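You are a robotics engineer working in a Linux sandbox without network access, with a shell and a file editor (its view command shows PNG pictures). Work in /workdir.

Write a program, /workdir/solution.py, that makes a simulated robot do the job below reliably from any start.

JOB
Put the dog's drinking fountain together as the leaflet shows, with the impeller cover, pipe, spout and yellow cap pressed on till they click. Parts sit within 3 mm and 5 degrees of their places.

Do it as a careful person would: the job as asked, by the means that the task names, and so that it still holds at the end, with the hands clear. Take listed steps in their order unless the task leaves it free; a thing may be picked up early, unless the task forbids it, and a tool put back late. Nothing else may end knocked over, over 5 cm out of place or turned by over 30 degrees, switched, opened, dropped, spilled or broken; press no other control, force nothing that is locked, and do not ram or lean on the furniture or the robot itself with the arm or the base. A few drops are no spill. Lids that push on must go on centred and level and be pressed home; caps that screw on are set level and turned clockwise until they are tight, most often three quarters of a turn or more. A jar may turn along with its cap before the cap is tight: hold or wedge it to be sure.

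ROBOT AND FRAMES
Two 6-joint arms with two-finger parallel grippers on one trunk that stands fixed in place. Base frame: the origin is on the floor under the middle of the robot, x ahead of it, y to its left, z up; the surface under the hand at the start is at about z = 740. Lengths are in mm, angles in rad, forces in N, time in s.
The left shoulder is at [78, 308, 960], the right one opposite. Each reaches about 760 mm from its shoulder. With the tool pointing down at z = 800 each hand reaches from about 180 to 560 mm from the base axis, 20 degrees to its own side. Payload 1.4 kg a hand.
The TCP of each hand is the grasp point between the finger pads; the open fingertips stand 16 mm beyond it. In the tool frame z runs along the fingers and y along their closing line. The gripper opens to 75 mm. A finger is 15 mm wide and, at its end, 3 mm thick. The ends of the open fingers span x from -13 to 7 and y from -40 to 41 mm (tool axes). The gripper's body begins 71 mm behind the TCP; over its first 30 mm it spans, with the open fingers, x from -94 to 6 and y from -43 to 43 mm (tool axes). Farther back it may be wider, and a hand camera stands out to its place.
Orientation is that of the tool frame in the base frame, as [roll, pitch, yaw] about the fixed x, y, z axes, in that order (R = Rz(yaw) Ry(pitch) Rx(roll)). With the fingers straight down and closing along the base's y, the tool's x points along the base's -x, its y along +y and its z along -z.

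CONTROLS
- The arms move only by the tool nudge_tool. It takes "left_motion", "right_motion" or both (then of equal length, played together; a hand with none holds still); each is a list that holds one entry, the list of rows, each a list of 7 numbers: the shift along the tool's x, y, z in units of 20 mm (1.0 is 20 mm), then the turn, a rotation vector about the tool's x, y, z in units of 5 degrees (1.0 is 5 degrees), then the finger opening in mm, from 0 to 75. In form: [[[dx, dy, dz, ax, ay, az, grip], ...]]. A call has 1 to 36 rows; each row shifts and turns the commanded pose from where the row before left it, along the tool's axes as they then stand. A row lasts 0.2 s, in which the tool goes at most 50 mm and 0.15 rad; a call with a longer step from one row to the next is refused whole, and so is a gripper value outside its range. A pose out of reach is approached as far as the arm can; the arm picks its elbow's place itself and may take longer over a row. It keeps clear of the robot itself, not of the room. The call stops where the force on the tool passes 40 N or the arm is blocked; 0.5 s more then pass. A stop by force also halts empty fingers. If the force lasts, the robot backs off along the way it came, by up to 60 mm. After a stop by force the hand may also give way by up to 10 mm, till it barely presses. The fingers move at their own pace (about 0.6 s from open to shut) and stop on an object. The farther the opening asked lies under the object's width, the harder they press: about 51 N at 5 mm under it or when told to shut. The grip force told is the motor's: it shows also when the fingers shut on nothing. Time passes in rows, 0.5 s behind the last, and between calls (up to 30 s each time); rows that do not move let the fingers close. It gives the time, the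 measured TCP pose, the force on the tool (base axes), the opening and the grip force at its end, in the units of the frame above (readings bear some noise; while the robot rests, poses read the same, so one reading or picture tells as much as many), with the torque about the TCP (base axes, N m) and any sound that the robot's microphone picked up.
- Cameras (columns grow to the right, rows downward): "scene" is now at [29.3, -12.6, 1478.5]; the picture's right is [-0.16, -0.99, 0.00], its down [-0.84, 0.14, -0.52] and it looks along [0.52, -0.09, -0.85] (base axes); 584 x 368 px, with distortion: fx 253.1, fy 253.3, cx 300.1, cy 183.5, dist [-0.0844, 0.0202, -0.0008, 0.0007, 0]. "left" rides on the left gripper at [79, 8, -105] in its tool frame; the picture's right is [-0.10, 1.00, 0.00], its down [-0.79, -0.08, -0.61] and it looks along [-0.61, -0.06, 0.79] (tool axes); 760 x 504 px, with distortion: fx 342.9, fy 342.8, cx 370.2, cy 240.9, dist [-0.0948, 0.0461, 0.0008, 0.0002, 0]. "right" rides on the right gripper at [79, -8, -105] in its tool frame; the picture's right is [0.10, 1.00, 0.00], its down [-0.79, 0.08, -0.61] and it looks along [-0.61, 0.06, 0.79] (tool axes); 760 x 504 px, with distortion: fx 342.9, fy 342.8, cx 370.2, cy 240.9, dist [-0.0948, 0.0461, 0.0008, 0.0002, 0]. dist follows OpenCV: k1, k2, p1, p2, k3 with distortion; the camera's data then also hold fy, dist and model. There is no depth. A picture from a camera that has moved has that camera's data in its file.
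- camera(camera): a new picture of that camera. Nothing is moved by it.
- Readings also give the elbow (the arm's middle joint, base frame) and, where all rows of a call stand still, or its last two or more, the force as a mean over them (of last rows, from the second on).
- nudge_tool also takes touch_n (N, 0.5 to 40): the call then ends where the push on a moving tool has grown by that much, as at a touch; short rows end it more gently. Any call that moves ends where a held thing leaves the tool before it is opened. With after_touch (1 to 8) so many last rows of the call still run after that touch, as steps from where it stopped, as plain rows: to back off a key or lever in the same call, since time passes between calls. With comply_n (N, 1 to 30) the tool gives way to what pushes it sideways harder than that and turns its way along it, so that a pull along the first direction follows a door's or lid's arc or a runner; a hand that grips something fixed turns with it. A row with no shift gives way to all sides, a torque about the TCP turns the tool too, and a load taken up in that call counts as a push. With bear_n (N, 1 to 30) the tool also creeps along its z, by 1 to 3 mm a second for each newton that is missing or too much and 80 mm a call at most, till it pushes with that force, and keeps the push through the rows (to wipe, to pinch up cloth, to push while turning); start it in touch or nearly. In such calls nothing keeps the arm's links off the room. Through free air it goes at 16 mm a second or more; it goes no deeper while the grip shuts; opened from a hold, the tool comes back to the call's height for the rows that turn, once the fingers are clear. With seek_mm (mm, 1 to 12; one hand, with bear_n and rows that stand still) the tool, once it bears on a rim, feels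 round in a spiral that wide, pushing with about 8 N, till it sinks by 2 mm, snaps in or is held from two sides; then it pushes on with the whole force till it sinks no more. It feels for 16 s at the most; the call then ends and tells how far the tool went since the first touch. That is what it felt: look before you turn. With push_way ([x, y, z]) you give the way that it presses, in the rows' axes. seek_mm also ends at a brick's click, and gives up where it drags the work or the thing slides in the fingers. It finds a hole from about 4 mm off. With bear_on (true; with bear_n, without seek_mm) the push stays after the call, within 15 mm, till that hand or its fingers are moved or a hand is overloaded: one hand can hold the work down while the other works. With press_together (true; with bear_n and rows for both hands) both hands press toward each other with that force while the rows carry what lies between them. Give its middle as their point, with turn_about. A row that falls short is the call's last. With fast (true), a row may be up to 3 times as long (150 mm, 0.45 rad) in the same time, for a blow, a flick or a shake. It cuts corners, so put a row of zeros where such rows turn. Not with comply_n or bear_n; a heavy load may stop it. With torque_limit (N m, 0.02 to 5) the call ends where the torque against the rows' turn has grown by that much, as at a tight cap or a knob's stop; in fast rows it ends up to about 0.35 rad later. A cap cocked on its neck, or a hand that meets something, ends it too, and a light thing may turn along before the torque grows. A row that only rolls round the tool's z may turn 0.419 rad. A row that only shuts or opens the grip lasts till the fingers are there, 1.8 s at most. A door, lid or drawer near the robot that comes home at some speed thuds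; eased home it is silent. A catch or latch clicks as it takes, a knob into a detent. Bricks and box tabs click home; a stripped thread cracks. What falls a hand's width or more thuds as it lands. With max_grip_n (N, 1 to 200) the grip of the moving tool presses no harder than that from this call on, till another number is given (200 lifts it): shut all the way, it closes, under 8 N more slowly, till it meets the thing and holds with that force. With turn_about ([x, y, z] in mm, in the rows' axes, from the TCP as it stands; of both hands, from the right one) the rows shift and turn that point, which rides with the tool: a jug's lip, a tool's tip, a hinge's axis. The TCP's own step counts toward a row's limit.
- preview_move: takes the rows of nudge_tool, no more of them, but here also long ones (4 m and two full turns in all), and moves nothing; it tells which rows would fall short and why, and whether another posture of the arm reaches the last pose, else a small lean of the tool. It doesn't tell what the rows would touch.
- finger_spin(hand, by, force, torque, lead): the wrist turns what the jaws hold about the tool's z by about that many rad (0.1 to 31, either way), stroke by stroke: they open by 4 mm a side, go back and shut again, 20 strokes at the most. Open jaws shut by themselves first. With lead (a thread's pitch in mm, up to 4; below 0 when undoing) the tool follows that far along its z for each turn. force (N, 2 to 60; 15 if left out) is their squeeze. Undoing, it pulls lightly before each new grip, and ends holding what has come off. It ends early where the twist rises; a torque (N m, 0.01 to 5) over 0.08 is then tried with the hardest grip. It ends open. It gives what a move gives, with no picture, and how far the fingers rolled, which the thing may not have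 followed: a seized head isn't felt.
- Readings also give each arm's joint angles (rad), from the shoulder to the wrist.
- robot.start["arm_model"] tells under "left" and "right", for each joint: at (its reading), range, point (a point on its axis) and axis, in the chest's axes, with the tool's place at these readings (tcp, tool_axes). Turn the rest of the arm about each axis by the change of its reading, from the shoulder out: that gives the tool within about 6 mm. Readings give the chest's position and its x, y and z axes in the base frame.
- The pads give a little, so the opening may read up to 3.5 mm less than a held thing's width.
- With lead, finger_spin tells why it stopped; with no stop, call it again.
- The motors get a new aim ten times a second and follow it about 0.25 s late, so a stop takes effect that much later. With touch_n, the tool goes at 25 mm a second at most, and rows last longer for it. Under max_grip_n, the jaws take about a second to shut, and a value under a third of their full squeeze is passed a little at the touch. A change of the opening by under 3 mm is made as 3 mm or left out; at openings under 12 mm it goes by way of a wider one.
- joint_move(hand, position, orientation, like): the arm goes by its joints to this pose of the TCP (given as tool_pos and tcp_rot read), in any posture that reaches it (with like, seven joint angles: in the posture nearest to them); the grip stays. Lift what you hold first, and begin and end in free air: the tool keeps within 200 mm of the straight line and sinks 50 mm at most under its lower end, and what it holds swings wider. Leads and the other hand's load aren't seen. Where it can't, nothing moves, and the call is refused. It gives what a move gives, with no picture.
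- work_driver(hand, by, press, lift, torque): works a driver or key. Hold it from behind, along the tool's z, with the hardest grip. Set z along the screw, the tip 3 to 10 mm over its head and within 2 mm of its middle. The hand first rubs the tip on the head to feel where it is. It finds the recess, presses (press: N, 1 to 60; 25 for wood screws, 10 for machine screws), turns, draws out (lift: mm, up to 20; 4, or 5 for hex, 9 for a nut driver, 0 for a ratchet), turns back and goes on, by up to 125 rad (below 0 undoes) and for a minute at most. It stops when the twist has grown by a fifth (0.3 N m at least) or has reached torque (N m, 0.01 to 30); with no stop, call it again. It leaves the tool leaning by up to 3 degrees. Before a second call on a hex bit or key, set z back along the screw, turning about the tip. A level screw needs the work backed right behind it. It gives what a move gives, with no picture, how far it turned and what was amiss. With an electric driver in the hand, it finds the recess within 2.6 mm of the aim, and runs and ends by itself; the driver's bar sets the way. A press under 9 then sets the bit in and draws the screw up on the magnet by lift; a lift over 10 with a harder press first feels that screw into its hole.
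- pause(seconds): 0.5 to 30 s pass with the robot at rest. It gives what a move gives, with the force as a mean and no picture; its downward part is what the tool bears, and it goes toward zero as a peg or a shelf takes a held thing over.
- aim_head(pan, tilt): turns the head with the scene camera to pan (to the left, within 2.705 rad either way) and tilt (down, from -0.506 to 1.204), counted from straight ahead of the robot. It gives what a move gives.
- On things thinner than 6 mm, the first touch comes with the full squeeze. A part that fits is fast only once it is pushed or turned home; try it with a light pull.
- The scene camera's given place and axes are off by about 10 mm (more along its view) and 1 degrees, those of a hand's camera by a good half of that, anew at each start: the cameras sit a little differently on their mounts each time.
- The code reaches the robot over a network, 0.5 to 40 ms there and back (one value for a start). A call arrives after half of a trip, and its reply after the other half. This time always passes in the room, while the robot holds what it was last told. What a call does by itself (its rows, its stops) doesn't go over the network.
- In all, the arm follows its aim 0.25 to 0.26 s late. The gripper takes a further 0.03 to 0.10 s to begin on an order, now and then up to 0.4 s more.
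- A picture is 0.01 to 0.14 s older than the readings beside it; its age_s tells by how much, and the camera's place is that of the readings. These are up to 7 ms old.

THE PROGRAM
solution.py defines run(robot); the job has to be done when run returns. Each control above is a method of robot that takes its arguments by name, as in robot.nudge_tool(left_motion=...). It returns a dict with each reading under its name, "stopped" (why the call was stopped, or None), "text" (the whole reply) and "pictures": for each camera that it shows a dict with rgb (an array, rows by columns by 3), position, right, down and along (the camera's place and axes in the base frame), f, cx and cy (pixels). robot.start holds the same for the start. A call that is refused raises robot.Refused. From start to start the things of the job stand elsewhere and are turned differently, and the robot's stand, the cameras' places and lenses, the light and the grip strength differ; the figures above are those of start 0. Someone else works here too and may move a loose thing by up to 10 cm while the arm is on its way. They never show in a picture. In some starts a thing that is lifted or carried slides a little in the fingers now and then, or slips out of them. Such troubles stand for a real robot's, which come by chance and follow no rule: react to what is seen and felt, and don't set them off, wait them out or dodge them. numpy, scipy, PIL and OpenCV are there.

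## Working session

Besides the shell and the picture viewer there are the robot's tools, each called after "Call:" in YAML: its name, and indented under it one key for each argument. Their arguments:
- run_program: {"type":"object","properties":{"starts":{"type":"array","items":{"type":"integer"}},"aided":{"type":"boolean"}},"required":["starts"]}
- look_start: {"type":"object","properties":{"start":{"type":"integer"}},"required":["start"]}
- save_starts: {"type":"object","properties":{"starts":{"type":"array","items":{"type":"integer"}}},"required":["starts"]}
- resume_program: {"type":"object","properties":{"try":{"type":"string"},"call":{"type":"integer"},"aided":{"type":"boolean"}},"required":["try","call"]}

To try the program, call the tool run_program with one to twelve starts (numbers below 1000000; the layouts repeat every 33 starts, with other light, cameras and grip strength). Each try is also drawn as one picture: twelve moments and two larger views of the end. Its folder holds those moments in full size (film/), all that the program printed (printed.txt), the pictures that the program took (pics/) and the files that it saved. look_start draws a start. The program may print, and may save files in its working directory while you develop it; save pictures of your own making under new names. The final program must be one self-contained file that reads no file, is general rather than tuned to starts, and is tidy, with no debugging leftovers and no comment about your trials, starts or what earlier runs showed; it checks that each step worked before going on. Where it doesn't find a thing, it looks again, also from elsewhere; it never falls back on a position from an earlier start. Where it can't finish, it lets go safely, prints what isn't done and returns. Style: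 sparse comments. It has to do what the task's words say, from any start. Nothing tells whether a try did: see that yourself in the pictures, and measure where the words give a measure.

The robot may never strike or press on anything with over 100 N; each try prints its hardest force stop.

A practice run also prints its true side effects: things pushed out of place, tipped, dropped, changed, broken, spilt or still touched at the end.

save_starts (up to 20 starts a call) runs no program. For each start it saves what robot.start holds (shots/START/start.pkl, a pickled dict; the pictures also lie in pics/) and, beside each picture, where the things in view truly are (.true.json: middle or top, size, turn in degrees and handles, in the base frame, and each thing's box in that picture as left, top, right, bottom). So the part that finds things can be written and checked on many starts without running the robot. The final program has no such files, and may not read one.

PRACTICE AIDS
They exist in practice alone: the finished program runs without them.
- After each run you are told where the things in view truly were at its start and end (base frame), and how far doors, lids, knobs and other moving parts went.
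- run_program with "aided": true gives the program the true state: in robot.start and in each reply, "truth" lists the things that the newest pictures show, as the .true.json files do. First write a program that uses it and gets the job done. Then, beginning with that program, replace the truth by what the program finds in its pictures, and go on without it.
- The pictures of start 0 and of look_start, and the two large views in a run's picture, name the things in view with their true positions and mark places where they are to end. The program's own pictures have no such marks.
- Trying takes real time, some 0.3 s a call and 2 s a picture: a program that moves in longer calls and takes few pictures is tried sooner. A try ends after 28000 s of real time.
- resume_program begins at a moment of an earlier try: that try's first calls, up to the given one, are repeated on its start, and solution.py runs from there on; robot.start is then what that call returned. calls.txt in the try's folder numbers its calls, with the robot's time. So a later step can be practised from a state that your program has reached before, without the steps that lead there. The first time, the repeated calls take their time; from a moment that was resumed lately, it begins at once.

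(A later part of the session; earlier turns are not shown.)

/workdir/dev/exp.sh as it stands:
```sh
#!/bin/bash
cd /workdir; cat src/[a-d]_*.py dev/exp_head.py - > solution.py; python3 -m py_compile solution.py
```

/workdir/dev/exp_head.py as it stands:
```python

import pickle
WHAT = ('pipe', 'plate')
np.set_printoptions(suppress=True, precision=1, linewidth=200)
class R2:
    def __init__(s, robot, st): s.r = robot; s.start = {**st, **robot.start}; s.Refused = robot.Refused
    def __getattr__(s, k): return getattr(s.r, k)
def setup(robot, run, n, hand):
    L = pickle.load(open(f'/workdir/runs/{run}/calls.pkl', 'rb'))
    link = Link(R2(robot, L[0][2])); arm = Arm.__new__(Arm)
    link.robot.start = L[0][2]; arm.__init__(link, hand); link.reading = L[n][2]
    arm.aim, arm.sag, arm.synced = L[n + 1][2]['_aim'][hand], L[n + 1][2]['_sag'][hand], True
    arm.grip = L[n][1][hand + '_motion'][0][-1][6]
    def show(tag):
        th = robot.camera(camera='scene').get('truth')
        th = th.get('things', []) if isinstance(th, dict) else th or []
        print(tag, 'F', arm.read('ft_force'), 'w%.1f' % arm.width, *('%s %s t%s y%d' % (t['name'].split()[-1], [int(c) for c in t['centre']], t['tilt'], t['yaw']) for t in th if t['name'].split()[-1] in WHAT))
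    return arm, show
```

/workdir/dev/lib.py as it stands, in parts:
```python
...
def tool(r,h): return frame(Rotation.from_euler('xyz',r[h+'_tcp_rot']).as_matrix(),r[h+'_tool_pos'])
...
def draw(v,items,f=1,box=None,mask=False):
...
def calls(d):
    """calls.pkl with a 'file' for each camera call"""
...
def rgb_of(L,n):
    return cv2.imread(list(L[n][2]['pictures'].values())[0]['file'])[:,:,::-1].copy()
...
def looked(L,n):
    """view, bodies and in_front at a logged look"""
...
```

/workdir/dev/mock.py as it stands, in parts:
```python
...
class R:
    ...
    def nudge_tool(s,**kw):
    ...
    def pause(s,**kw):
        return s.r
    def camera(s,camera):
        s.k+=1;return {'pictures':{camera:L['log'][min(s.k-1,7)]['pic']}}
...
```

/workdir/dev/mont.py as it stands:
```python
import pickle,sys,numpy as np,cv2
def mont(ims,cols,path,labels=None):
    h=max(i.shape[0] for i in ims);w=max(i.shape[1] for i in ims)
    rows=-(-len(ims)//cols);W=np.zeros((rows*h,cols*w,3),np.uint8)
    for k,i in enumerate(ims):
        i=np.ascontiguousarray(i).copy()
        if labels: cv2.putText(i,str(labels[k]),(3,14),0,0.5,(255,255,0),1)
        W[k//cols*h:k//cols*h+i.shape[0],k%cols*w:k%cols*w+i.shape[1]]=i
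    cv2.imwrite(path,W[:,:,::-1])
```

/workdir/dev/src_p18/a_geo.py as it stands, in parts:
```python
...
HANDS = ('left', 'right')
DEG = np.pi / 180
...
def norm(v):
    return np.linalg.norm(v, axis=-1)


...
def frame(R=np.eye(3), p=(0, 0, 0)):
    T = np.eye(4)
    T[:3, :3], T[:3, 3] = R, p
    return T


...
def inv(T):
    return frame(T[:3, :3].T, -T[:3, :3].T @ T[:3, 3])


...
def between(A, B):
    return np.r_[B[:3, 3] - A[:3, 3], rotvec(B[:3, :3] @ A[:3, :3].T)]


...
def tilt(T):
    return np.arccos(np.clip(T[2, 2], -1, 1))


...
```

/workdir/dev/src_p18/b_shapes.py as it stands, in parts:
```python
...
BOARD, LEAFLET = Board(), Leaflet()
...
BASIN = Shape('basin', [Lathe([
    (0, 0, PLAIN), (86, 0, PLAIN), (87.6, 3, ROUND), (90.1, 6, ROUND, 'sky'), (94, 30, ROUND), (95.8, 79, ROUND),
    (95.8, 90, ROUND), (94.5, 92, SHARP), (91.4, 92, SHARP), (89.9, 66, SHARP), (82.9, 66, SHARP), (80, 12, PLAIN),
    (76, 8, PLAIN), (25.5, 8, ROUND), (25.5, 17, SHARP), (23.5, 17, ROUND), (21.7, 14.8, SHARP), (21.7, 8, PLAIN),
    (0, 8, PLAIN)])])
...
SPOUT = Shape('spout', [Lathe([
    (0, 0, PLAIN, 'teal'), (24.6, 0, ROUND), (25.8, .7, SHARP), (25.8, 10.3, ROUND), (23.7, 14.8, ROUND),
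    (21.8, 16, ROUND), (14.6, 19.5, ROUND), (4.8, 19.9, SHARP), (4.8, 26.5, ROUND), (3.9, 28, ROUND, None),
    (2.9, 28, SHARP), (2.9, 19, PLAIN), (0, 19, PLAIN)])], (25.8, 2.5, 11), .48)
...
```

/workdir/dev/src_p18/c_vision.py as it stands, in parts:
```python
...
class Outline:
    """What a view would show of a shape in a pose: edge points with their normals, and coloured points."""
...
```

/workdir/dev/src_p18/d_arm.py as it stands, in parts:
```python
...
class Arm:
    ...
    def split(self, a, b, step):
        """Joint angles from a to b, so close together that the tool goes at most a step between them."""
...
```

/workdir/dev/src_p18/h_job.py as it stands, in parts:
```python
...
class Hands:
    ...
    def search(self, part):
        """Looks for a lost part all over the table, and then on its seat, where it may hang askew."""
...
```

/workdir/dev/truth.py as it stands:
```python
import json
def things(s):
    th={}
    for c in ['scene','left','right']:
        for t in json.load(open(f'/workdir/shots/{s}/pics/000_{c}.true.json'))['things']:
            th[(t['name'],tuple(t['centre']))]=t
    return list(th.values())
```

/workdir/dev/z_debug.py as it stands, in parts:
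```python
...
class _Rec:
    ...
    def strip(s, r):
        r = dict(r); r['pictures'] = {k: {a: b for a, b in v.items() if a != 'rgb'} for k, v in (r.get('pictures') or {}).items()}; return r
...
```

View /workdir/out/a.png

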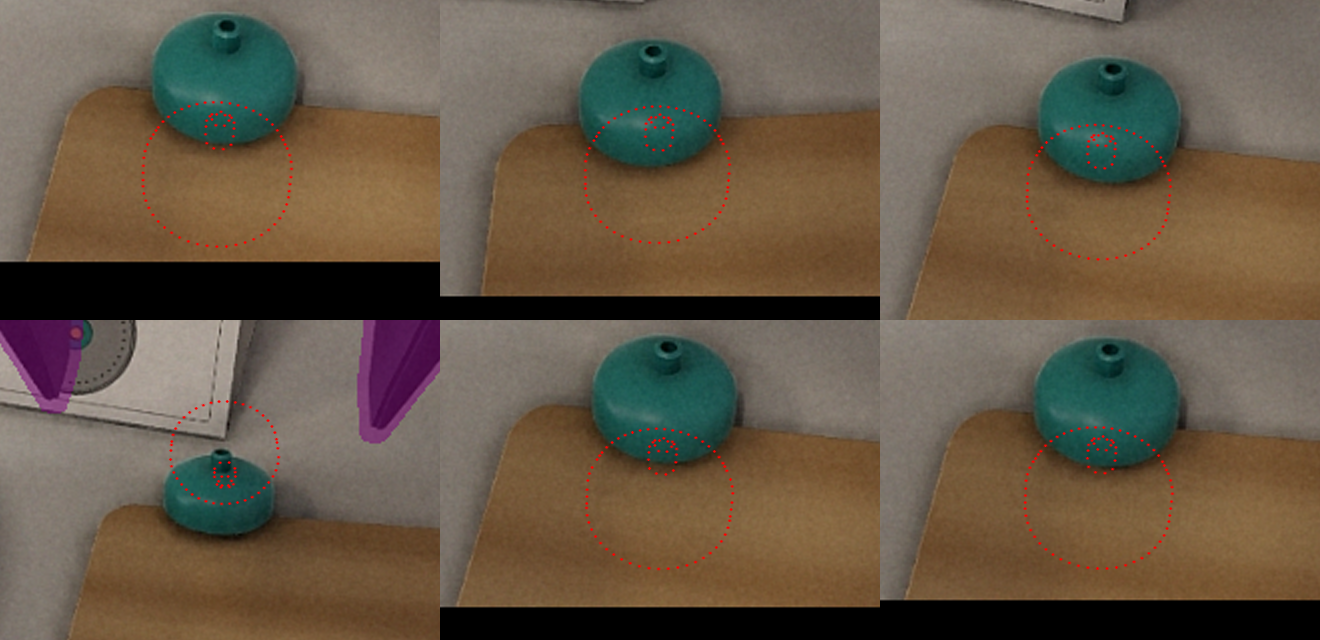

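```bash
cd /workdir && sed -n 2p runs/048_start331/log.txt | cut -c1-900; awk '/== dish/{f=1} /== yellow/{f=0} f' runs/048_start331/log.txt | grep -E "look|took|OK" | cut -c1-150 | sed -n '1,12p;30,60p'; python3 - <<'E'
import sys; sys.path.insert(0,'dev')
from lib import *
L=calls('048_start331');last=None
for n,(name,kw,r) in enumerate(L):
    if name!='camera': last=r
    st=r.get('_state')
    if st and st['hand']=='right' and n>270 and n<410:
        T=tool(last,'right');d=between(T,st['tool']);b=[x for x in st['bodies'] if x[0]=='board' and x[1][1,3]<0][0]
        print(n,'pos',T[:3,3].round(0),'lean %.0f'%(180-tilt(T)/DEG),'corr',d[:3].round(1),(d[3:]/DEG).round(1),'q',np.array(last['right_joint angles'])[[1,3,4]],'board',b[1][:3,3].round(1))
E
```

```text
survey #21 t21 cpu 38 basin [517.4 -85.9 786. ] t0.0 s0.60; motor [359.7 129.1 763.3] t0.4 s0.59; impeller [408.3 109.2 764.4] t0.4 s0.68; cover [520.3  99.4 764.4] t1.2 s0.66; ring [ 402.9 -284.2  761.2] t0.5 s0.85; pipe [570.3  96.3 787.2] t0.2 s0.69; plate [547.8 300.3 761. ] t0.0 s0.82; filter [374.7 301.2 758.5] t1.5 s0.78; filter [372.8 211.1 758.3] t2.0 s0.75; dish [ 582.4 -459.2  759.2] t4.1 s0.66; spout [ 614.8 -290.1  760.8] t17.8 s0.66; cap [ 368.1 -384.2  756.4] t0.9 s0.73 [array([ 0.9, -0.1,  0. , -1.2,  3.7, -1.2]), array([ 0.3,  0.1,  0.5,  3.5, -0.7,  0. ])]
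  look #274 t290 w46.9 dish [ 581.5 -458.9  759.3] t4.5 s0.76 | dis76 spo77
  look #276 t292 w46.9 dish [ 581.5 -458.9  759.2] t4.5 s0.74 | dis74 spo80
  look #278 t293 w46.9 dish [ 581.5 -458.8  759.3] t4.5 s0.67 | dis67 spo73
 took #279 t294 w35.2
  look #281 t296 w35.2 dish [ 576.5 -458.6  772.6] t5.8 s0.69 | dis69 spo72
  look #283 t299 w35.2 dish [515.3 -87.8 915. ] t1.4 s0.68 seat[-1.1 -1.6 76. ] | boa57 dis68
  look #285 t300 w35.2 dish [513.8 -86.9 892.7] t0.6 s0.69 seat[-2.6 -0.5 53.7] | boa61 dis69
  look #287 t301 w35.2 dish [515.3 -86.6 888.4] t0.1 s0.68 seat[-1.  -0.1 49.4] | boa61 dis68
  look #289 t302 w35.2 dish [515.1 -87.1 880.3] t0.1 s0.69 seat[-1.1 -0.6 41.3] | boa60 dis69
  look #291 t302 w35.2 dish [515.4 -86.7 884.4] t0.3 s0.69 seat[-0.9 -0.3 45.4] | boa59 dis69
  look #293 t303 w35.2 dish [516.6 -85.6 884.7] t0.1 s0.69 seat[ 0.4  0.8 45.7] | boa61 dis69
  look #296 t306 w35.2 dish [515.9 -86.5 868.9] t0.2 s0.72 seat[-0.3 -0.  29.9] | boa62 dis72
  look #386 t444 w64.0 spout [ 613.9 -292.1  758.8] t18.1 s0.82 | spo82
  look #388 t446 w64.0 spout [ 613.5 -292.2  759.8] t17.8 s0.74 | bas59 spo74
 took #389 t447 w50.1
  look #391 t448 w50.1 spout [ 612.  -291.7  781.6] t17.4 s0.72 | boa86 spo72
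  look #393 t451 w50.1 spout [516.5 -84.8 916.2] t0.3 s0.67 seat[-1.1  1.1 46.2] | boa83 pip55 dis64 spo67
  look #395 t452 w50.1 spout [517.7 -85.4 896.5] t0.1 s0.68 seat[ 0.1  0.6 26.5] | boa68 pip56 dis64 spo68
  look #397 t453 w50.1 spout [517.4 -86.2 889.3] t0.3 s0.66 seat[-0.2 -0.3 19.3] | boa67 dis66 spo66
  look #399 t454 w50.1 spout [517.5 -85.9 885.3] t0.1 s0.69 seat[-0.   0.  15.3] | boa64 dis68 spo69
  look #404 t459 w50.1 spout [519.  -85.4 871.2] t1.2 s0.62 seat[1.5 0.8 1.2] | boa62 dis69 spo62
  look #407 t462 w60.1 spout [517.2 -86.3 871. ] t0.7 s0.69 seat[-0.3 -0.2  1. ] | boa69 dis64 spo69
  look #410 t465 w18.3 spout [517.1 -86.7 871.4] t0.6 s0.70 seat[-0.5 -0.6  1.3] | boa67 dis63 spo70
  look #412 t466 w18.3 spout [516.9 -87.  871.6] t0.6 s0.70 seat[-0.6 -0.9  1.6] | boa69 dis59 spo70
  look #414 t466 w18.3 spout [516.7 -86.9 872. ] t0.7 s0.71 seat[-0.8 -0.9  1.9] | boa66 dis63 spo71
  look #421 t474 w18.3 spout [516.4 -86.9 872.1] t0.7 s0.70 seat[-1.2 -0.9  2. ] | boa68 dis60 spo70
 OK #421 t474 spout [516.4 -86.9 872.1] t0.7 s0.70 [-1.2 -0.9  2. ] 74/91 TRUE None
272 pos [ 501. -134.  866.] lean 41 corr [  2.5  -6.7 -13.5] [-1.5  4.7  0.9] q [0.42 1.9  0.12] board [ 482.6 -375.3  740. ]
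274 pos [ 562. -458.  925.] lean 22 corr [ 3.6  5.1 -8.9] [2.2 4.1 0.7] q [0.92 0.72 1.13] board [ 482.6 -375.3  740. ]
276 pos [ 579. -463.  807.] lean 21 corr [ 3.5  4.1 -7.7] [2.4 4.1 0.6] q [1.06 0.93 0.79] board [ 482.5 -375.3  740. ]
278 pos [ 577. -462.  783.] lean 21 corr [ 2.9  3.7 -8.1] [2.3 4.  0.6] q [1.07 0.99 0.71] board [ 482.6 -375.3  740. ]
281 pos [ 573. -463.  796.] lean 20 corr [ 2.4  4.2 -8.4] [2.1 4.3 0.8] q [1.06 0.96 0.77] board [ 482.6 -375.3  740. ]
283 pos [512. -80. 941.] lean 25 corr [  1.9  -8.6 -10.8] [-1.7  4.9  0.8] q [0.7  1.06 0.95] board [ 482.6 -375.3  740. ]
285 pos [510. -79. 919.] lean 26 corr [  1.7  -8.5 -11. ] [-1.6  4.9  0.8] q [0.68 1.18 0.84] board [ 482.6 -375.3  740. ]
287 pos [512. -79. 915.] lean 26 corr [  1.5  -8.3 -11.1] [-1.5  4.9  0.8] q [0.68 1.2  0.81] board [ 482.6 -375.3  740. ]
289 pos [512. -80. 907.] lean 26 corr [  1.5  -8.3 -11.2] [-1.6  4.8  0.8] q [0.68 1.23 0.78] board [ 482.6 -375.3  740. ]
291 pos [512. -80. 911.] lean 26 corr [  1.6  -8.2 -11. ] [-1.6  4.8  0.8] q [0.68 1.21 0.8 ] board [ 482.6 -375.3  740. ]
293 pos [513. -78. 911.] lean 26 corr [  1.6  -8.4 -11.4] [-1.8  4.7  0.8] q [0.68 1.21 0.79] board [ 482.6 -375.3  740. ]
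296 pos [512. -79. 896.] lean 26 corr [  1.8  -8.6 -11.4] [-1.8  4.6  0.7] q [0.68 1.26 0.73] board [ 482.6 -375.3  740. ]
301 pos [515. -79. 892.] lean 27 corr [  1.6  -8.3 -11.8] [-1.8  4.7  0.8] q [0.68 1.29 0.69] board [ 482.6 -375.3  740. ]
307 pos [516. -79. 891.] lean 29 corr [  1.6  -8.1 -12.1] [-1.6  4.8  0.8] q [0.66 1.34 0.65] board [ 482.6 -375.3  740. ]
311 pos [518. -79. 919.] lean 29 corr [  1.9  -8.1 -12.1] [-1.6  4.7  0.8] q [0.65 1.23 0.76] board [ 482.6 -375.3  740. ]
313 pos [ 599. -291.  929.] lean 23 corr [  1.8  -0.8 -10.2] [0.5 4.8 0.6] q [0.98 0.58 1.17] board [ 482.6 -375.3  740. ]
315 pos [ 497. -291.  929.] lean 26 corr [  2.4  -1.3 -10. ] [0.5 4.7 0.7] q [0.41 1.55 0.73] board [ 482.6 -375.3  740. ]
341 pos [ 590. -289.  927.] lean 23 corr [  2.2  -1.7 -10.2] [0.5 4.6 0.5] q [0.97 0.62 1.18] board [ 482.1 -375.5  740. ]
343 pos [ 488. -289.  927.] lean 24 corr [ 4.1 -2.1 -6.5] [0.3 3.7 0.3] q [0.39 1.57 0.76] board [ 476.8 -375.6  740. ]
345 pos [ 585. -291.  916.] lean 20 corr [ 3.  -1.5 -7.2] [0.5 4.  0.3] q [0.96 0.67 1.16] board [ 476.7 -375.7  740. ]
347 pos [ 488. -293.  925.] lean 24 corr [ 2.6 -1.  -7.4] [0.7 4.4 0.3] q [0.39 1.59 0.74] board [ 479.5 -375.   740. ]
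349 pos [ 594. -290.  924.] lean 22 corr [ 2.  -0.9 -8.6] [0.7 4.5 0.3] q [0.98 0.6  1.18] board [ 479.5 -375.   740. ]
352 pos [ 622. -289.  832.] lean 39 corr [  2.9  -0.9 -14.4] [0.6 4.5 0.7] q [0.81 1.39 0.26] board [ 479.6 -375.   740. ]
356 pos [ 509. -291.  922.] lean 25 corr [ 1.6 -1.1 -9.4] [0.6 4.8 0.4] q [0.47 1.48 0.76] board [ 480.6 -374.8  740. ]
358 pos [ 597. -290.  925.] lean 23 corr [  1.   -1.1 -10.1] [0.6 4.9 0.4] q [0.98 0.61 1.16] board [ 493.  -369.1  740. ]
360 pos [ 497. -292.  926.] lean 25 corr [ 1.6 -1.4 -9.7] [0.6 4.8 0.5] q [0.41 1.55 0.74] board [ 493.  -369.1  740. ]
382 pos [ 585. -284.  925.] lean 23 corr [  0.2  -2.  -11. ] [0.6 5.3 0.5] q [0.95 0.65 1.18] board [ 493.7 -378.1  739.9]
384 pos [ 597. -291.  930.] lean 23 corr [ -0.9  -2.2 -11.6] [0.8 4.7 0.9] q [0.96 0.62 1.16] board [ 483.9 -376.2  739.9]
386 pos [ 620. -293.  812.] lean 28 corr [  0.9  -1.4 -11.1] [1.  4.8 0.8] q [1.02 1.   0.66] board [ 482.2 -376.2  739.9]
388 pos [ 608. -294.  778.] lean 29 corr [  0.8  -1.1 -11.2] [1.2 4.9 0.8] q [1.   1.19 0.48] board [ 482.2 -376.2  739.9]
391 pos [ 605. -293.  798.] lean 29 corr [  1.1  -1.1 -10.5] [0.9 4.9 0.8] q [0.96 1.17 0.55] board [ 481.8 -376.3  739.9]
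393 pos [505. -80. 937.] lean 45 corr [  5.   -8.  -16.7] [-1.8  4.8  1.2] q [0.36 1.73 0.26] board [ 481.9 -376.3  739.9]
395 pos [507. -83. 916.] lean 45 corr [  4.3  -6.3 -15.3] [-1.7  4.7  1.2] q [0.39 1.77 0.19] board [ 481.9 -376.3  739.9]
397 pos [507. -84. 909.] lean 45 corr [  4.2  -6.3 -15.4] [-1.7  4.7  1.2] q [0.4  1.79 0.17] board [ 481.9 -376.3  739.9]
399 pos [507. -83. 905.] lean 45 corr [  4.4  -6.5 -15.5] [-1.6  4.7  1.2] q [0.41 1.8  0.15] board [ 481.9 -376.3  739.9]
404 pos [508. -82. 892.] lean 46 corr [  4.   -7.2 -16.3] [-1.7  4.7  1.1] q [0.43 1.83 0.08] board [ 481.9 -376.2  739.9]
407 pos [509. -82. 924.] lean 46 corr [  3.9  -7.  -17. ] [-1.7  4.7  1.1] q [0.38 1.76 0.2 ] board [ 481.9 -376.2  739.9]
```

```bash
cd /workdir && cat > dev/t91.py <<'E'
from lib import *
def campose(p): return frame(Rotation.from_matrix(np.c_[p['right'],p['down'],p['along']]).as_matrix(),p['position'])
for d in sys.argv[1:]:
  for dd in sorted(glob.glob('runs/'+d+'*')):
    L=pickle.load(open(dd+'/calls.pkl','rb'));last=L[0][2];M={h:inv(tool(last,h))@campose(last['pictures'][h]) for h in HANDS};o=[];c=0
    for n,(name,kw,r) in enumerate(L[1:],1):
        if name!='camera': last=r;continue
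        h=kw['camera'];p=r['pictures'][h];e=between(tool(last,h)@M[h],campose(p));c+=1
        if norm(e[:3])>1 or norm(e[3:])>.3*DEG:o.append('#%d %.1fmm %.1fdeg age%.2f'%(n,norm(e[:3]),norm(e[3:])/DEG,p.get('age_s',-1)))
    print(dd[-3:],c,*o)
E
python3 dev/t91.py 048; python3 - <<'E'
import sys; sys.path.insert(0,'dev')
from lib import *
L=calls('048_start331')
for n in (312,313,314,381,383):
    name,kw,r=L[n];print(n,name,np.array(kw.get('right_motion',[[]])[0]).round(2)[-4:],r['text'][:700] if n<314 else '',r.get('time_s'))
E
```

```text
320 143 #66 1.1mm 0.1deg age0.04 #70 1.1mm 0.1deg age0.04 #74 1.1mm 0.0deg age0.03 #199 1.0mm 0.1deg age0.03 #314 1.1mm 0.1deg age0.03
321 143 #82 1.1mm 0.0deg age0.09 #166 1.1mm 0.1deg age0.10 #198 1.2mm 0.1deg age0.09 #201 1.1mm 0.2deg age0.07 #213 1.0mm 0.0deg age0.07 #235 1.1mm 0.1deg age0.10
322 135 #50 1.2mm 0.1deg age0.03
323 152 #137 1.0mm 0.1deg age0.04 #168 1.3mm 0.2deg age0.04 #231 1.0mm 0.0deg age0.02 #233 1.7mm 0.1deg age0.04 #235 1.5mm 0.1deg age0.02 #237 1.1mm 0.1deg age0.03 #240 1.2mm 0.1deg age0.04 #244 1.3mm 0.1deg age0.04 #248 1.3mm 0.1deg age0.03 #252 1.2mm 0.2deg age0.02 #256 1.3mm 0.1deg age0.02 #383 1.1mm 0.1deg age0.04
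324 134 #27 1.2mm 0.1deg age0.07 #38 1.1mm 0.1deg age0.10 #233 1.1mm 0.1deg age0.08
325 146 #150 1.0mm 0.0deg age0.01 #283 1.0mm 0.2deg age0.05
326 180 #23 1.1mm 0.1deg age0.11 #25 1.2mm 0.0deg age0.10 #30 1.3mm 0.1deg age0.10 #32 1.2mm 0.1deg age0.09 #36 1.2mm 0.1deg age0.08 #96 1.1mm 0.1deg age0.10 #104 1.0mm 0.0deg age0.08 #180 1.3mm 0.1deg age0.09 #184 1.1mm 0.0deg age0.10 #197 1.1mm 0.1deg age0.09 #212 1.3mm 0.0deg age0.10 #219 1.4mm 0.1deg age0.11 #223 1.1mm 0.1deg age0.09 #237 1.1mm 0.1deg age0.10 #241 1.3mm 0.1deg age0.10 #248 1.1mm 0.1deg age0.11 #259 1.1mm 0.1deg age0.08 #309 1.1mm 0.1deg age0.10
327 134 #54 1.0mm 0.1deg age0.03 #56 1.1mm 0.1deg age0.03 #61 1.1mm 0.0deg age0.05 #63 1.0mm 0.0deg age0.04 #65 1.2mm 0.0deg age0.05 #67 1.1mm 0.1deg age0.02 #69 1.3mm 0.0deg age0.04 #71 1.1mm 0.1deg age0.04 #76 1.3mm 0.0deg age0.03 #79 1.3mm 0.0deg age0.05 #81 1.1mm 0.0deg age0.05 #83 1.3mm 0.1deg age0.05 #92 1.5mm 0.1deg age0.03 #94 1.4mm 0.1deg age0.05 #96 1.1mm 0.1deg age0.05 #101 1.3mm 0.1deg age0.04 #136 1.0mm 0.1deg age0.03 #140 1.5mm 0.1deg age0.05 #143 1.1mm 0.0deg age0.03 #145 1.4mm 0.0deg age0.04 #147 1.2mm 0.1deg age0.05 #149 1.3mm 0.1deg age0.02 #151 1.2mm 0.1deg age0.05 #153 1.4mm 0.1deg age0.05 #159 1.3mm 0.1deg age0.03 #162 1.4mm 0.0deg age0.03 #166 1.1mm 0.1deg age0.05 #168 1.0mm 0.0deg age0.04 #173 1.6mm 0.1deg age0.04 #175 1.4mm 0.1deg age0.05 #177 1.6mm 0.0deg age0.03 #179 1.1mm 0.0deg age0.04 #181 1.3mm 0.1deg age0.05 #183 1.5mm 0.1deg age0.03 #186 1.3mm 0.0deg age0.03 #190 1.2mm 0.1deg age0.03 #194 1.5mm 0.1deg age0.05 #198 1.3mm 0.1deg age0.04 #201 1.6mm 0.1deg age0.04 #205 1.2mm 0.0deg age0.04 #210 1.3mm 0.1deg age0.03 #214 1.5mm 0.1deg age0.04 #216 1.5mm 0.1deg age0.04 #218 1.1mm 0.1deg age0.05 #223 1.1mm 0.1deg age0.05 #226 1.6mm 0.1deg age0.03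 #239 1.4mm 0.1deg age0.02 #241 1.3mm 0.1deg age0.02 #245 1.1mm 0.1deg age0.03 #252 1.6mm 0.1deg age0.03 #306 1.1mm 0.0deg age0.05
328 132 #40 1.0mm 0.0deg age0.10 #49 1.3mm 0.1deg age0.08 #73 1.1mm 0.1deg age0.10 #78 1.2mm 0.1deg age0.08 #80 1.7mm 0.1deg age0.08 #82 1.4mm 0.1deg age0.07 #84 1.2mm 0.1deg age0.09 #88 1.7mm 0.1deg age0.08 #96 1.1mm 0.0deg age0.09 #168 1.0mm 0.1deg age0.09 #170 1.1mm 0.1deg age0.08 #174 1.2mm 0.1deg age0.09 #176 1.0mm 0.0deg age0.09 #179 1.1mm 0.1deg age0.08 #183 1.0mm 0.1deg age0.09 #198 1.2mm 0.1deg age0.10 #200 1.0mm 0.1deg age0.08 #202 1.1mm 0.0deg age0.08 #204 1.1mm 0.0deg age0.07 #213 1.3mm 0.1deg age0.10 #215 1.1mm 0.1deg age0.10 #301 1.1mm 0.1deg age0.08 #305 1.2mm 0.1deg age0.08 #327 1.0mm 0.1deg age0.09
329 142 #76 1.2mm 0.1deg age0.04 #178 1.1mm 0.1deg age0.02 #257 1.1mm 0.1deg age0.02 #350 1.1mm 0.1deg age0.03
330 148 #26 1.0mm 0.1deg age0.12 #31 1.1mm 0.1deg age0.12 #49 1.0mm 0.1deg age0.12 #54 1.1mm 0.1deg age0.11 #56 1.2mm 0.2deg age0.12 #58 1.4mm 0.2deg age0.12 #60 1.2mm 0.1deg age0.12 #64 1.4mm 0.1deg age0.12 #68 1.2mm 0.1deg age0.12 #70 1.3mm 0.1deg age0.13 #72 1.3mm 0.1deg age0.10 #77 1.0mm 0.1deg age0.12 #82 1.2mm 0.1deg age0.12 #84 1.2mm 0.1deg age0.12 #88 1.1mm 0.1deg age0.11 #92 1.1mm 0.1deg age0.12 #96 1.2mm 0.0deg age0.13 #105 1.3mm 0.1deg age0.12 #108 1.0mm 0.1deg age0.13 #217 1.3mm 0.1deg age0.12 #219 1.3mm 0.1deg age0.11 #221 1.5mm 0.1deg age0.11 #223 1.2mm 0.1deg age0.10 #227 1.2mm 0.1deg age0.11 #229 1.1mm 0.1deg age0.11 #231 1.0mm 0.1deg age0.12 #233 1.0mm 0.1deg age0.12 #235 1.1mm 0.1deg age0.13 #239 1.1mm 0.1deg age0.13 #244 1.2mm 0.0deg age0.11 #247 1.1mm 0.1deg age0.11 #292 1.1mm 0.0deg age0.13 #303 1.1mm 0.1deg age0.12 #305 1.0mm 0.1deg age0.11 #309 1.1mm 0.1deg age0.10
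331 176 #66 1.0mm 0.1deg age0.04 #101 1.2mm 0.1deg age0.05 #183 1.0mm 0.1deg age0.04 #201 1.3mm 0.1deg age0.04 #212 1.1mm 0.1deg age0.02 #223 1.1mm 0.1deg age0.04 #244 1.5mm 0.1deg age0.03 #246 1.6mm 0.1deg age0.03 #248 1.4mm 0.1deg age0.03 #254 1.2mm 0.0deg age0.05 #262 1.0mm 0.1deg age0.04 #264 1.2mm 0.1deg age0.03 #269 1.2mm 0.1deg age0.03 #283 1.0mm 0.1deg age0.03 #311 1.0mm 0.0deg age0.03 #352 1.1mm 0.1deg age0.04 #379 1.0mm 0.1deg age0.02 #393 1.3mm 0.1deg age0.03 #395 1.5mm 0.1deg age0.03 #397 1.1mm 0.1deg age0.03 #399 1.3mm 0.0deg age0.04 #404 1.3mm 0.1deg age0.02 #407 1.1mm 0.1deg age0.05 #436 1.1mm 0.1deg age0.04 #442 1.1mm 0.1deg age0.02
312 nudge_tool [[-0.15 -1.89  0.09  0.37  0.23  0.79 63.6 ]
 [-0.1  -1.91  0.09  0.36  0.23  0.79 63.6 ]
 [-0.04 -1.91  0.09  0.35  0.22  0.8  63.6 ]
 [ 0.01 -1.92  0.09  0.33  0.22  0.8  63.6 ]] time_s: 325.0
left_tool_pos: [256.1, 417.0, 985.3]
left_tcp_rot: [-3.073, 0.082, -2.772]
left_ft_force: [0.0, -0.2, 0.3]
left_wrist_torque: [0.05, 0.02, 0.05]
left_width: 49.8
left_finger_force: 0.1
left_joint angles: [-0.562, -0.065, 0.0, 1.857, 1.283, 1.489, -0.19]
left_elbow: [62.1, 302.1, 1223.1]
right_tool_pos: [599.1, -291.4, 928.9]
right_tcp_rot: [-3.138, 0.406, -3.129]
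right_ft_force: [-7.9, -0.4, -2.0]
right_wrist_torque: [-0.05, -0.09, 0.0]
right_width: 63.8
right_finger_force: 0.1
right_joint angles: [0.017, 0.984, 0.0, 0.585, 1.168, 1.576, 0.005]
right_elbow: [300.0, -296.0, 1106.0]
right joints allow a turn about the tool's z of: [2.094, -2.094]
chest position: [0.1, 0.0, 959.8] 325.0
313 camera [] taken None
314 nudge_tool [[ 0.7   0.   -0.31  0.02 -0.05  0.02 63.6 ]
 [ 0.82 -0.   -0.29  0.02 -0.05  0.02 63.6 ]
 [ 0.94 -0.01 -0.26  0.02 -0.05  0.02 63.6 ]
 [ 1.05 -0.02 -0.23  0.02 -0.05  0.02 63.6 ]]  329.0
381 nudge_tool [[-0.66  1.11  0.58 -0.03 -0.21 -0.14 63.6 ]
 [-0.55  1.16  0.61 -0.04 -0.21 -0.14 63.6 ]
 [-0.44  1.21  0.62 -0.05 -0.21 -0.13 63.6 ]
 [-0.33  1.26  0.63 -0.06 -0.21 -0.13 63.6 ]]  439.2
383 nudge_tool [[ 0.02 -0.07 -0.12  0.    0.08 -0.03 63.6 ]
 [-0.33 -0.07  0.13 -0.93 -0.19 -0.82 63.6 ]
 [-0.36 -0.13  0.1  -0.9  -0.31 -0.85 63.6 ]]  440.8
```

```bash
cd /workdir && python3 - <<'E'
import sys; sys.path.insert(0,'dev')
from lib import *
L=calls('048_start331');ims=[];lab=[]
S=[b for b in looked(L,388)[1] if b.shape is SPOUT][0].T;B=[b for b in looked(L,311)[1] if b.shape is BOARD and b.T[1,3]<0][0].T;BA=looked(L,311)[1][0].T
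for n in (311,313,315,341,382,384):
    v,bs,fr=looked(L,n)
    ims.append(draw(v,[Outline(v,SPOUT,S),Outline(v,BOARD,B),Outline(v,BASIN,BA)],.7));lab.append(n)
mont(ims,3,'out/a.png',lab)
E
grep -n "#38[0-6]" runs/048_start331/log.txt | cut -c1-170
```

```text
277:  look #382 t439 w64.0 spout [ 622.9 -289.4  763.1] t17.0 s0.77 | boa69!96 spo77!149
280:  look #384 t441 w64.0 spout [ 615.  -291.9  760.1] t18.3 s0.73 | boa69!91 dis46 spo73!111
283:  look #386 t444 w64.0 spout [ 613.9 -292.1  758.8] t18.1 s0.82 | spo82
```

View /workdir/out/a.png

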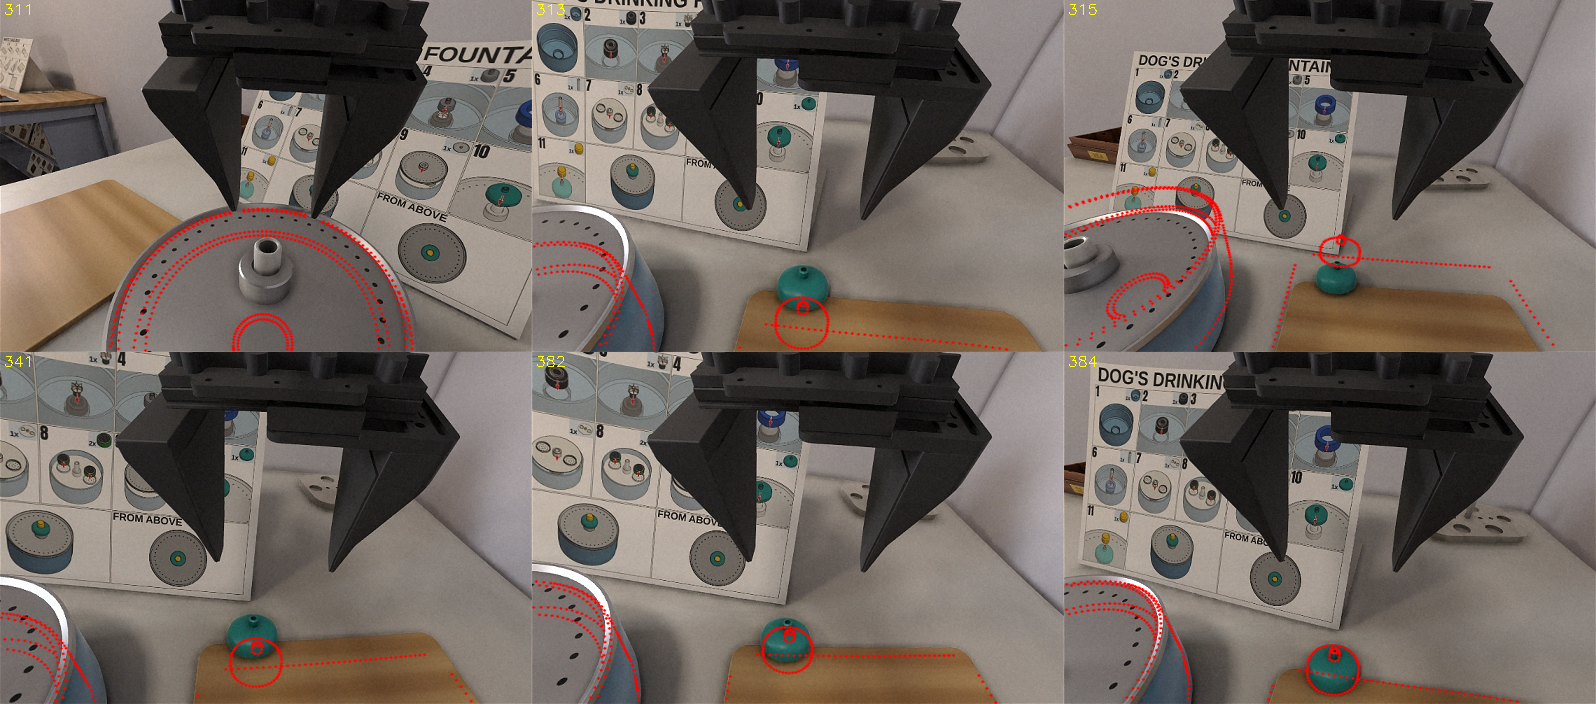

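```bash
cd /workdir && cat > dev/t92.py <<'E'
from lib import *
import re
for d in sys.argv[1:]:
  for dd in sorted(glob.glob('runs/'+d+'*')):
    L=None
    for l in open(dd+'/log.txt'):
        if not l.startswith('  look'):continue
        tail=l.split('|')[1];big=[int(x) for x in re.findall(r'(?:boa|bas)\d+!(\d+)',tail)]
        if big and max(big)>40 or len(re.findall(r' -\w',tail))>=2 and not re.search(r'[a-z]\d\d',tail):
            L=L or pickle.load(open(dd+'/calls.pkl','rb'));n=int(l.split()[1][1:]);h=L[n][1]['camera']
            k=[i for i in range(n) if L[i][0]!='camera'];a,b=L[k[-2]][2],L[k[-1]][2];qa,qb=(np.array(x[h+'_joint angles'])[[0,1,3,4,5,6]] for x in (a,b))
            rows=L[k[-1]][1].get(h+'_motion',[[]])[0]
            print(dd[5:8],dd[-3:],n,h[0],'q',qb,'dq',qb-qa,'rows',len(rows),'lean %.0f'%(180-tilt(tool(b,h))/DEG),'age %.2f'%L[n][2]['pictures'][h]['age_s'],tail.strip()[:40])
E
python3 dev/t92.py 033 034 045 048
```

```text
033 233 71 l q [0.84 0.98 1.02 0.85 1.58 0.1 ] dq [ 0.01  0.    0.01 -0.02  0.01  0.  ] rows 1 lean 17 age 0.10 bas61!41 boa48!27 mot51 imp52 rin83!16 d
033 234 103 l q [0.75 1.12 0.8  0.82 1.59 0.13] dq [ 0.01  0.01  0.01 -0.01  0.    0.  ] rows 1 lean 23 age 0.02 bas66!49 mot37 cov59 rin83!17 dis75
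033 235 99 l q [0.52 1.09 0.85 1.09 1.6  0.78] dq [ 0.01  0.01  0.02 -0.03  0.01  0.01] rows 2 lean 7 age 0.04 bas55!46 mot34 cov51 pip62 cap82!35
033 236 95 l q [0.76 1.06 1.   0.48 1.65 0.1 ] dq [ 0.01  0.    0.01 -0.01  0.    0.  ] rows 1 lean 35 age 0.02 bas64!52
033 238 55 l q [ 0.81  1.04  0.62  1.18  1.6  -0.03] dq [ 0.19  0.71 -1.55  0.84  0.01  0.05] rows 13 lean 17 age 0.02 bas69!44 boa87 mot50!16 rin82 pip58 dis7
033 238 199 r q [ 0.76  1.03  0.68  0.99  1.55 -0.07] dq [ 0.19  0.58 -1.23  0.79  0.01 -0.02] rows 10 lean 25 age 0.02 boa37!155 pip63!114 pla66!80 fil64!46 fi
033 239 103 l q [ 0.85  1.14  0.88  0.66  1.52 -0.06] dq [-0.   -0.   -0.01  0.04 -0.   -0.  ] rows 3 lean 27 age 0.05 bas76!60 cap59
033 241 244 r q [0.35 0.9  0.77 1.32 1.58 0.06] dq [-0.16  0.5  -1.24  0.71  0.01  0.02] rows 11 lean 9 age 0.04 boa65!78 pip67 pla53!118 -bas -cov -rin
033 241 246 r q [0.35 0.89 0.98 1.14 1.59 0.05] dq [ 0.01 -0.01  0.2  -0.18  0.01 -0.01] rows 3 lean 8 age 0.04 bas67 boa36!91 cov55 rin82 pip69 pla62!1
033 242 153 r q [ 0.83  0.59  1.82  0.6   1.57 -0.16] dq [ 0.    0.15  0.15 -0.31  0.    0.02] rows 5 lean 8 age 0.02 boa89!43 rin79 fil65
033 243 42 l q [0.7  1.11 0.85 0.9  1.58 0.13] dq [ 0.    0.   -0.01  0.01 -0.    0.  ] rows 1 lean 16 age 0.04 bas67!46 mot41 dis60
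033 244 247 l q [0.79 1.06 0.7  0.98 1.62 0.11] dq [-0.    0.   -0.08  0.07  0.    0.  ] rows 2 lean 23 age 0.11 bas56!90 boa85!16 pip62 pla55 fil52 fil7
034 301 52 l q [0.55 1.   1.07 0.84 1.52 0.04] dq [-0.01  0.    0.01 -0.01 -0.02 -0.01] rows 1 lean 14 age 0.09 bas60!56 mot30 dis47
034 302 60 r q [0.91 1.02 1.06 0.64 1.61 0.08] dq [ 0.    0.02  0.05 -0.07  0.    0.01] rows 2 lean 24 age 0.03 boa66!133 imp36!25 cov65!27 pip78!21 pla
034 302 100 l q [ 0.73  1.05  0.99  0.49  1.55 -0.01] dq [ 0.01 -0.    0.01 -0.01  0.01  0.01] rows 1 lean 35 age 0.02 bas68!72 cov63
034 302 176 l q [0.75 0.98 0.92 0.62 1.6  0.03] dq [ 0.01 -0.    0.02 -0.01  0.    0.  ] rows 1 lean 36 age 0.04 bas58!42 cov63 rin84 pip77 dis53
034 303 250 l q [ 0.62  0.96  1.    0.72  1.55 -0.02] dq [ 0.01 -0.   -0.    0.    0.    0.  ] rows 1 lean 27 age 0.11 bas72!44 pip64 pla64 fil54 dis65 spo59
034 304 92 r q [ 0.58  0.67  1.59  0.55  1.54 -0.13] dq [ 0.01  0.01  0.   -0.01  0.    0.  ] rows 1 lean 19 age 0.04 bas47!47 mot36 imp63 cov42 pla58 fil37 f
034 307 160 r q [0.36 0.46 1.84 0.19 1.65 0.13] dq [-0.01  0.08  0.07 -0.17  0.   -0.  ] rows 3 lean 38 age 0.04 bas64!43 cov66 rin88 pip79 pla67
034 307 301 r q [0.35 0.87 0.88 1.25 1.59 0.1 ] dq [ 0.   -0.04  0.16 -0.12  0.01 -0.  ] rows 1 lean 8 age 0.05 boa76!46 dis76
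034 307 303 r q [0.34 0.87 0.88 1.24 1.58 0.09] dq [-0.    0.    0.   -0.01 -0.01 -0.01] rows 1 lean 8 age 0.05 boa76!51 dis75
034 309 58 l q [ 0.69  1.17  0.74  0.98  1.54 -0.06] dq [ 0.    0.01 -0.02  0.02  0.01  0.  ] rows 1 lean 15 age 0.12 bas62!51 mot42 dis67
034 310 108 l q [ 0.78  1.05  1.    0.45  1.52 -0.09] dq [ 0. -0.  0.  0.  0.  0.] rows 1 lean 37 age 0.04 bas74!42 boa47 cov48 rin70
045 212 147 l q [0.55 1.22 0.69 0.65 1.38 0.5 ] dq [ 0.02  0.01  0.07 -0.07  0.01  0.01] rows 4 lean 35 age 0.11 bas63!46 rin55!28 -fil
045 212 172 r q [ 0.43  0.97  1.04  0.7   1.6  -0.07] dq [ 0.01  0.03  0.01 -0.03  0.    0.01] rows 1 lean 24 age 0.11 bas57!99 pip53!25 pla67!23 fil54!19 -rin
045 311 101 l q [0.62 1.15 0.82 0.56 1.48 0.01] dq [ 0.01  0.   -0.   -0.    0.01  0.  ] rows 1 lean 35 age 0.04 bas72!64 cov60 -fil
045 311 106 l q [0.62 1.15 0.86 0.52 1.48 0.01] dq [ 0.   -0.01  0.01 -0.01 -0.    0.  ] rows 5 lean 35 age 0.03 bas76!42 -fil
045 311 174 l q [0.63 0.93 1.07 0.38 1.54 0.1 ] dq [ 0.    0.01  0.02 -0.03 -0.   -0.  ] rows 1 lean 44 age 0.05 bas54!42 cov54 rin74 pip80 dis68!25 -fil
045 312 420 l q [ 0.85  1.01  1.    0.4   1.49 -0.12] dq [ 0.   -0.    0.01 -0.01  0.    0.  ] rows 1 lean 42 age 0.13 bas70!62 boa67 pip77 pla65 fil70 fil57 c
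045 315 50 l q [ 0.83  1.08  0.9   0.75  1.56 -0.17] dq [ 0.01 -0.    0.01 -0.01  0.01  0.  ] rows 1 lean 23 age 0.05 bas61!55 mot38
045 316 73 l q [0.77 1.03 0.93 0.8  1.58 0.17] dq [ 0.01 -0.01  0.   -0.01 -0.    0.  ] rows 1 lean 22 age 0.04 bas62!85 mot50 imp63 dis77!21
045 318 61 r q [ 0.46  1.05  0.98  0.83  1.55 -0.16] dq [-0.01  0.   -0.02  0.02 -0.   -0.  ] rows 1 lean 17 age 0.05 bas55!46 mot40 pla56
048 321 78 l q [0.86 0.87 1.24 0.59 1.59 0.13] dq [ 0.01  0.01  0.01 -0.02  0.01  0.01] rows 1 lean 25 age 0.10 bas59!61 boa74 mot35 imp45 rin77 dis77 c
048 322 45 l q [0.78 0.91 1.3  0.44 1.64 0.06] dq [ 0.01  0.   -0.01  0.01 -0.    0.  ] rows 1 lean 29 age 0.04 bas70!50 rin78
048 322 70 l q [ 0.77  0.98  1.05  0.72  1.58 -0.05] dq [ 0.01  0.    0.03 -0.04  0.    0.  ] rows 1 lean 23 age 0.02 bas62!46 boa56 mot40 imp55 dis61
048 325 146 l q [1.07 1.02 0.77 0.75 1.52 0.15] dq [ 1.6   1.11 -1.12 -0.53 -0.03  0.36] rows 25 lean 35 age 0.04 boa57!44 rin87 dis74 spo86 cap70
048 326 146 r q [ 0.75  0.91  1.2   1.04  1.54 -0.52] dq [-0.01 -0.01  0.   -0.    0.    0.  ] rows 1 lean 2 age 0.10 bas45!44 mot30 cov61 rin70!43
048 327 28 r q [0.89 1.13 0.88 0.9  1.58 0.01] dq [ 0.    0.02  0.06 -0.09 -0.   -0.  ] rows 2 lean 13 age 0.03 boa69!54 mot45!32 imp39!24 cov69!19 pip6
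048 327 69 l q [0.8  1.03 0.93 0.76 1.57 0.07] dq [ 0.01  0.    0.02 -0.03  0.01  0.  ] rows 1 lean 24 age 0.04 bas64!71 mot40 imp54 dis64
048 328 40 l q [0.67 1.17 0.76 0.99 1.56 0.16] dq [-0.01  0.    0.    0.01 -0.   -0.  ] rows 1 lean 13 age 0.10 bas65!61 mot40 dis60
048 331 315 r q [0.03 0.41 1.55 0.73 1.59 0.03] dq [ 0.01 -0.58  0.97 -0.43  0.02  0.02] rows 7 lean 26 age 0.04 -dis -spo
048 331 343 r q [0.03 0.39 1.57 0.76 1.59 0.02] dq [-0.02 -0.57  0.95 -0.43 -0.14 -0.19] rows 9 lean 24 age 0.04 boa68!50 pip31 -dis -spo
048 331 345 r q [ 0.02  0.96  0.67  1.16  1.57 -0.02] dq [-0.01  0.56 -0.9   0.41 -0.02 -0.04] rows 9 lean 20 age 0.04 -dis -spo
048 331 358 r q [0.02 0.98 0.61 1.16 1.59 0.01] dq [-0.    0.51 -0.87  0.4  -0.   -0.01] rows 7 lean 23 age 0.05 boa31!104 -spo
048 331 360 r q [0.02 0.41 1.55 0.74 1.59 0.02] dq [ 0.   -0.56  0.94 -0.42  0.    0.01] rows 9 lean 25 age 0.03 -dis -spo
048 331 382 r q [0.07 0.95 0.65 1.18 1.75 0.17] dq [ 0.64  1.12 -1.28 -0.03  0.18  0.39] rows 14 lean 23 age 0.02 boa69!96 spo77!149
048 331 384 r q [ 0.02  0.96  0.62  1.16  1.58 -0.03] dq [-0.05  0.01 -0.04 -0.02 -0.17 -0.2 ] rows 3 lean 23 age 0.03 boa69!91 dis46 spo73!111
```

```bash
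cd /workdir && bash dev/exp.sh <<'E'
def run(robot):
    arm, show = setup(robot, '048_start331', 311 - 1, 'right')
    L = pickle.load(open('/workdir/runs/048_start331/calls.pkl', 'rb'))
    for n in (312, 314):
        r = robot.nudge_tool(**L[n][1]); print(n, r['time_s'], r['right_joint angles'], r['right_tool_pos'])
        for k in range(3):
            p = robot.camera(camera='right')['pictures']['right']; print('   ', p['position'], p['along'], p.get('age_s'))
            if k: r = robot.pause(seconds=.5); print('  pause', r['time_s'], r['right_joint angles'], r['right_tool_pos'])
E
```

```text
(no output)
```

Call:
resume_program:
  try: "048_start331"
  call: 311

```text
start 331: the program ran to its end; ended at 328 s after 12 calls; force stops 0; side effects: none; picture: runs/049_start331/film.png
truly, at the start (base frame, mm): fountain basin middle [516.0, -87.0, 786.0], turned 70.0 degrees; pump motor middle [361.0, 129.0, 763.0], turned -172.0 degrees; pump impeller middle [410.0, 109.0, 763.0], turned -91.0 degrees; foam ring middle [401.0, -284.0, 761.0], turned 149.0 degrees; filter plate middle [551.0, 298.0, 761.0], turned -67.0 degrees; carbon filter middle [378.0, 301.0, 758.0], turned -92.0 degrees; carbon filter middle [375.0, 211.0, 758.0], turned -92.0 degrees; drinking dish middle [577.0, -459.0, 760.0], turned -96.0 degrees; impeller cover middle [521.0, 98.0, 764.0], turned -178.0 degrees; riser pipe middle [571.0, 95.0, 788.0], turned -92.0 degrees; dome spout middle [612.0, -291.0, 761.0], turned 68.0 degrees; spout cap middle [365.0, -383.0, 757.0], turned -60.0 degrees; drying board middle [475.0, 208.0, 744.0], turned -92.0 degrees; drying board middle [480.0, -375.0, 744.0], turned -89.0 degrees
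truly, at the end (base frame, mm): fountain basin middle [517.0, -87.0, 786.0], turned 70.0 degrees; pump motor middle [517.0, -87.0, 762.0], turned 161.0 degrees; pump impeller middle [517.0, -86.0, 772.0], turned -108.0 degrees; foam ring middle [516.0, -86.0, 784.0], turned 162.0 degrees; filter plate middle [517.0, -86.0, 818.0], turned -101.0 degrees; carbon filter middle [527.0, -35.0, 819.0], turned -120.0 degrees; carbon filter middle [507.0, -138.0, 819.0], turned -117.0 degrees; drinking dish middle [516.0, -87.0, 839.0], turned -48.0 degrees; impeller cover middle [517.0, -87.0, 788.0], turned 161.0 degrees; riser pipe middle [517.0, -87.0, 830.0], turned -102.0 degrees; dome spout middle [612.0, -291.0, 761.0], turned 68.0 degrees; spout cap middle [365.0, -383.0, 757.0], turned -60.0 degrees; drying board middle [480.0, -375.0, 744.0], turned -89.0 degrees; leaflet middle [776.0, -91.0, 873.0], turned -95.0 degrees; drying board middle [475.0, 208.0, 744.0], turned -92.0 degrees
312 322.1 [0.019, 0.976, 0.0, 0.6, 1.162, 1.576, 0.009] [598.1, -290.1, 928.6]
    [ 483.6 -298.5  994.9] [ 0.9  0.1 -0.5] 0.026
    [ 483.  -298.6  994.5] [ 0.9  0.1 -0.5] 0.046
  pause 323.2 [0.019, 0.976, 0.0, 0.602, 1.162, 1.576, 0.01] [597.3, -290.7, 928.0]
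    [ 483.2 -298.9  994.8] [ 0.9  0.1 -0.5] 0.029
  pause 324.2 [0.019, 0.976, 0.0, 0.6, 1.162, 1.576, 0.01] [597.4, -290.7, 928.0]
314 326.1 [0.024, 0.405, 0.0, 1.555, 0.733, 1.588, 0.024] [497.8, -291.0, 929.4]
    [ 380.2 -297.7  990.5] [ 0.9  0.1 -0.4] 0.039
    [ 380.2 -297.8  990.3] [ 0.9  0.1 -0.4] 0.035
  pause 327.1 [0.024, 0.405, 0.0, 1.553, 0.733, 1.588, 0.023] [498.4, -290.9, 930.1]
    [ 381.2 -297.7  991.2] [ 0.9  0.1 -0.4] 0.042
  pause 328.1 [0.024, 0.405, 0.0, 1.553, 0.733, 1.588, 0.023] [498.4, -290.9, 930.1]
```

```bash
cd /workdir && ls runs/049_start331/pics | head -20; python3 - <<'E'
import sys; sys.path.insert(0,'dev')
from lib import *
fs=sorted(glob.glob('runs/049_start331/pics/*_right.png'));fs=[f for f in fs if '/000_' not in f][-6:]
L=calls('048_start331')
ims=[cv2.imread(f)[:,:,::-1] for f in fs];ims=ims[:3]+[rgb_of(L,313)]+ims[3:]+[rgb_of(L,315)]
mont([cv2.resize(i[::-1,::-1],None,fx=.5,fy=.5,interpolation=cv2.INTER_AREA) for i in ims],4,'out/a.png',['0','0','.5','orig']*2)
for i in ims:
    f=i.astype(int);m=(f[...,1]-f[...,0]>30)&(abs(f[...,1]-f[...,2])<25);m[250:]=0;y,x=np.nonzero(m);print(np.median(x),np.median(y))
E
```

```text
344_right.json
344_right.png
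346_right.json
346_right.png
347_right.json
347_right.png
349_right.json
349_right.png
353_right.json
353_right.png
354_right.json
354_right.png
356_right.json
356_right.png
376.0 93.0
376.0 93.0
380.0 56.0
377.0 95.0
376.0 109.0
375.0 111.0
370.0 141.0
376.0 109.0
```

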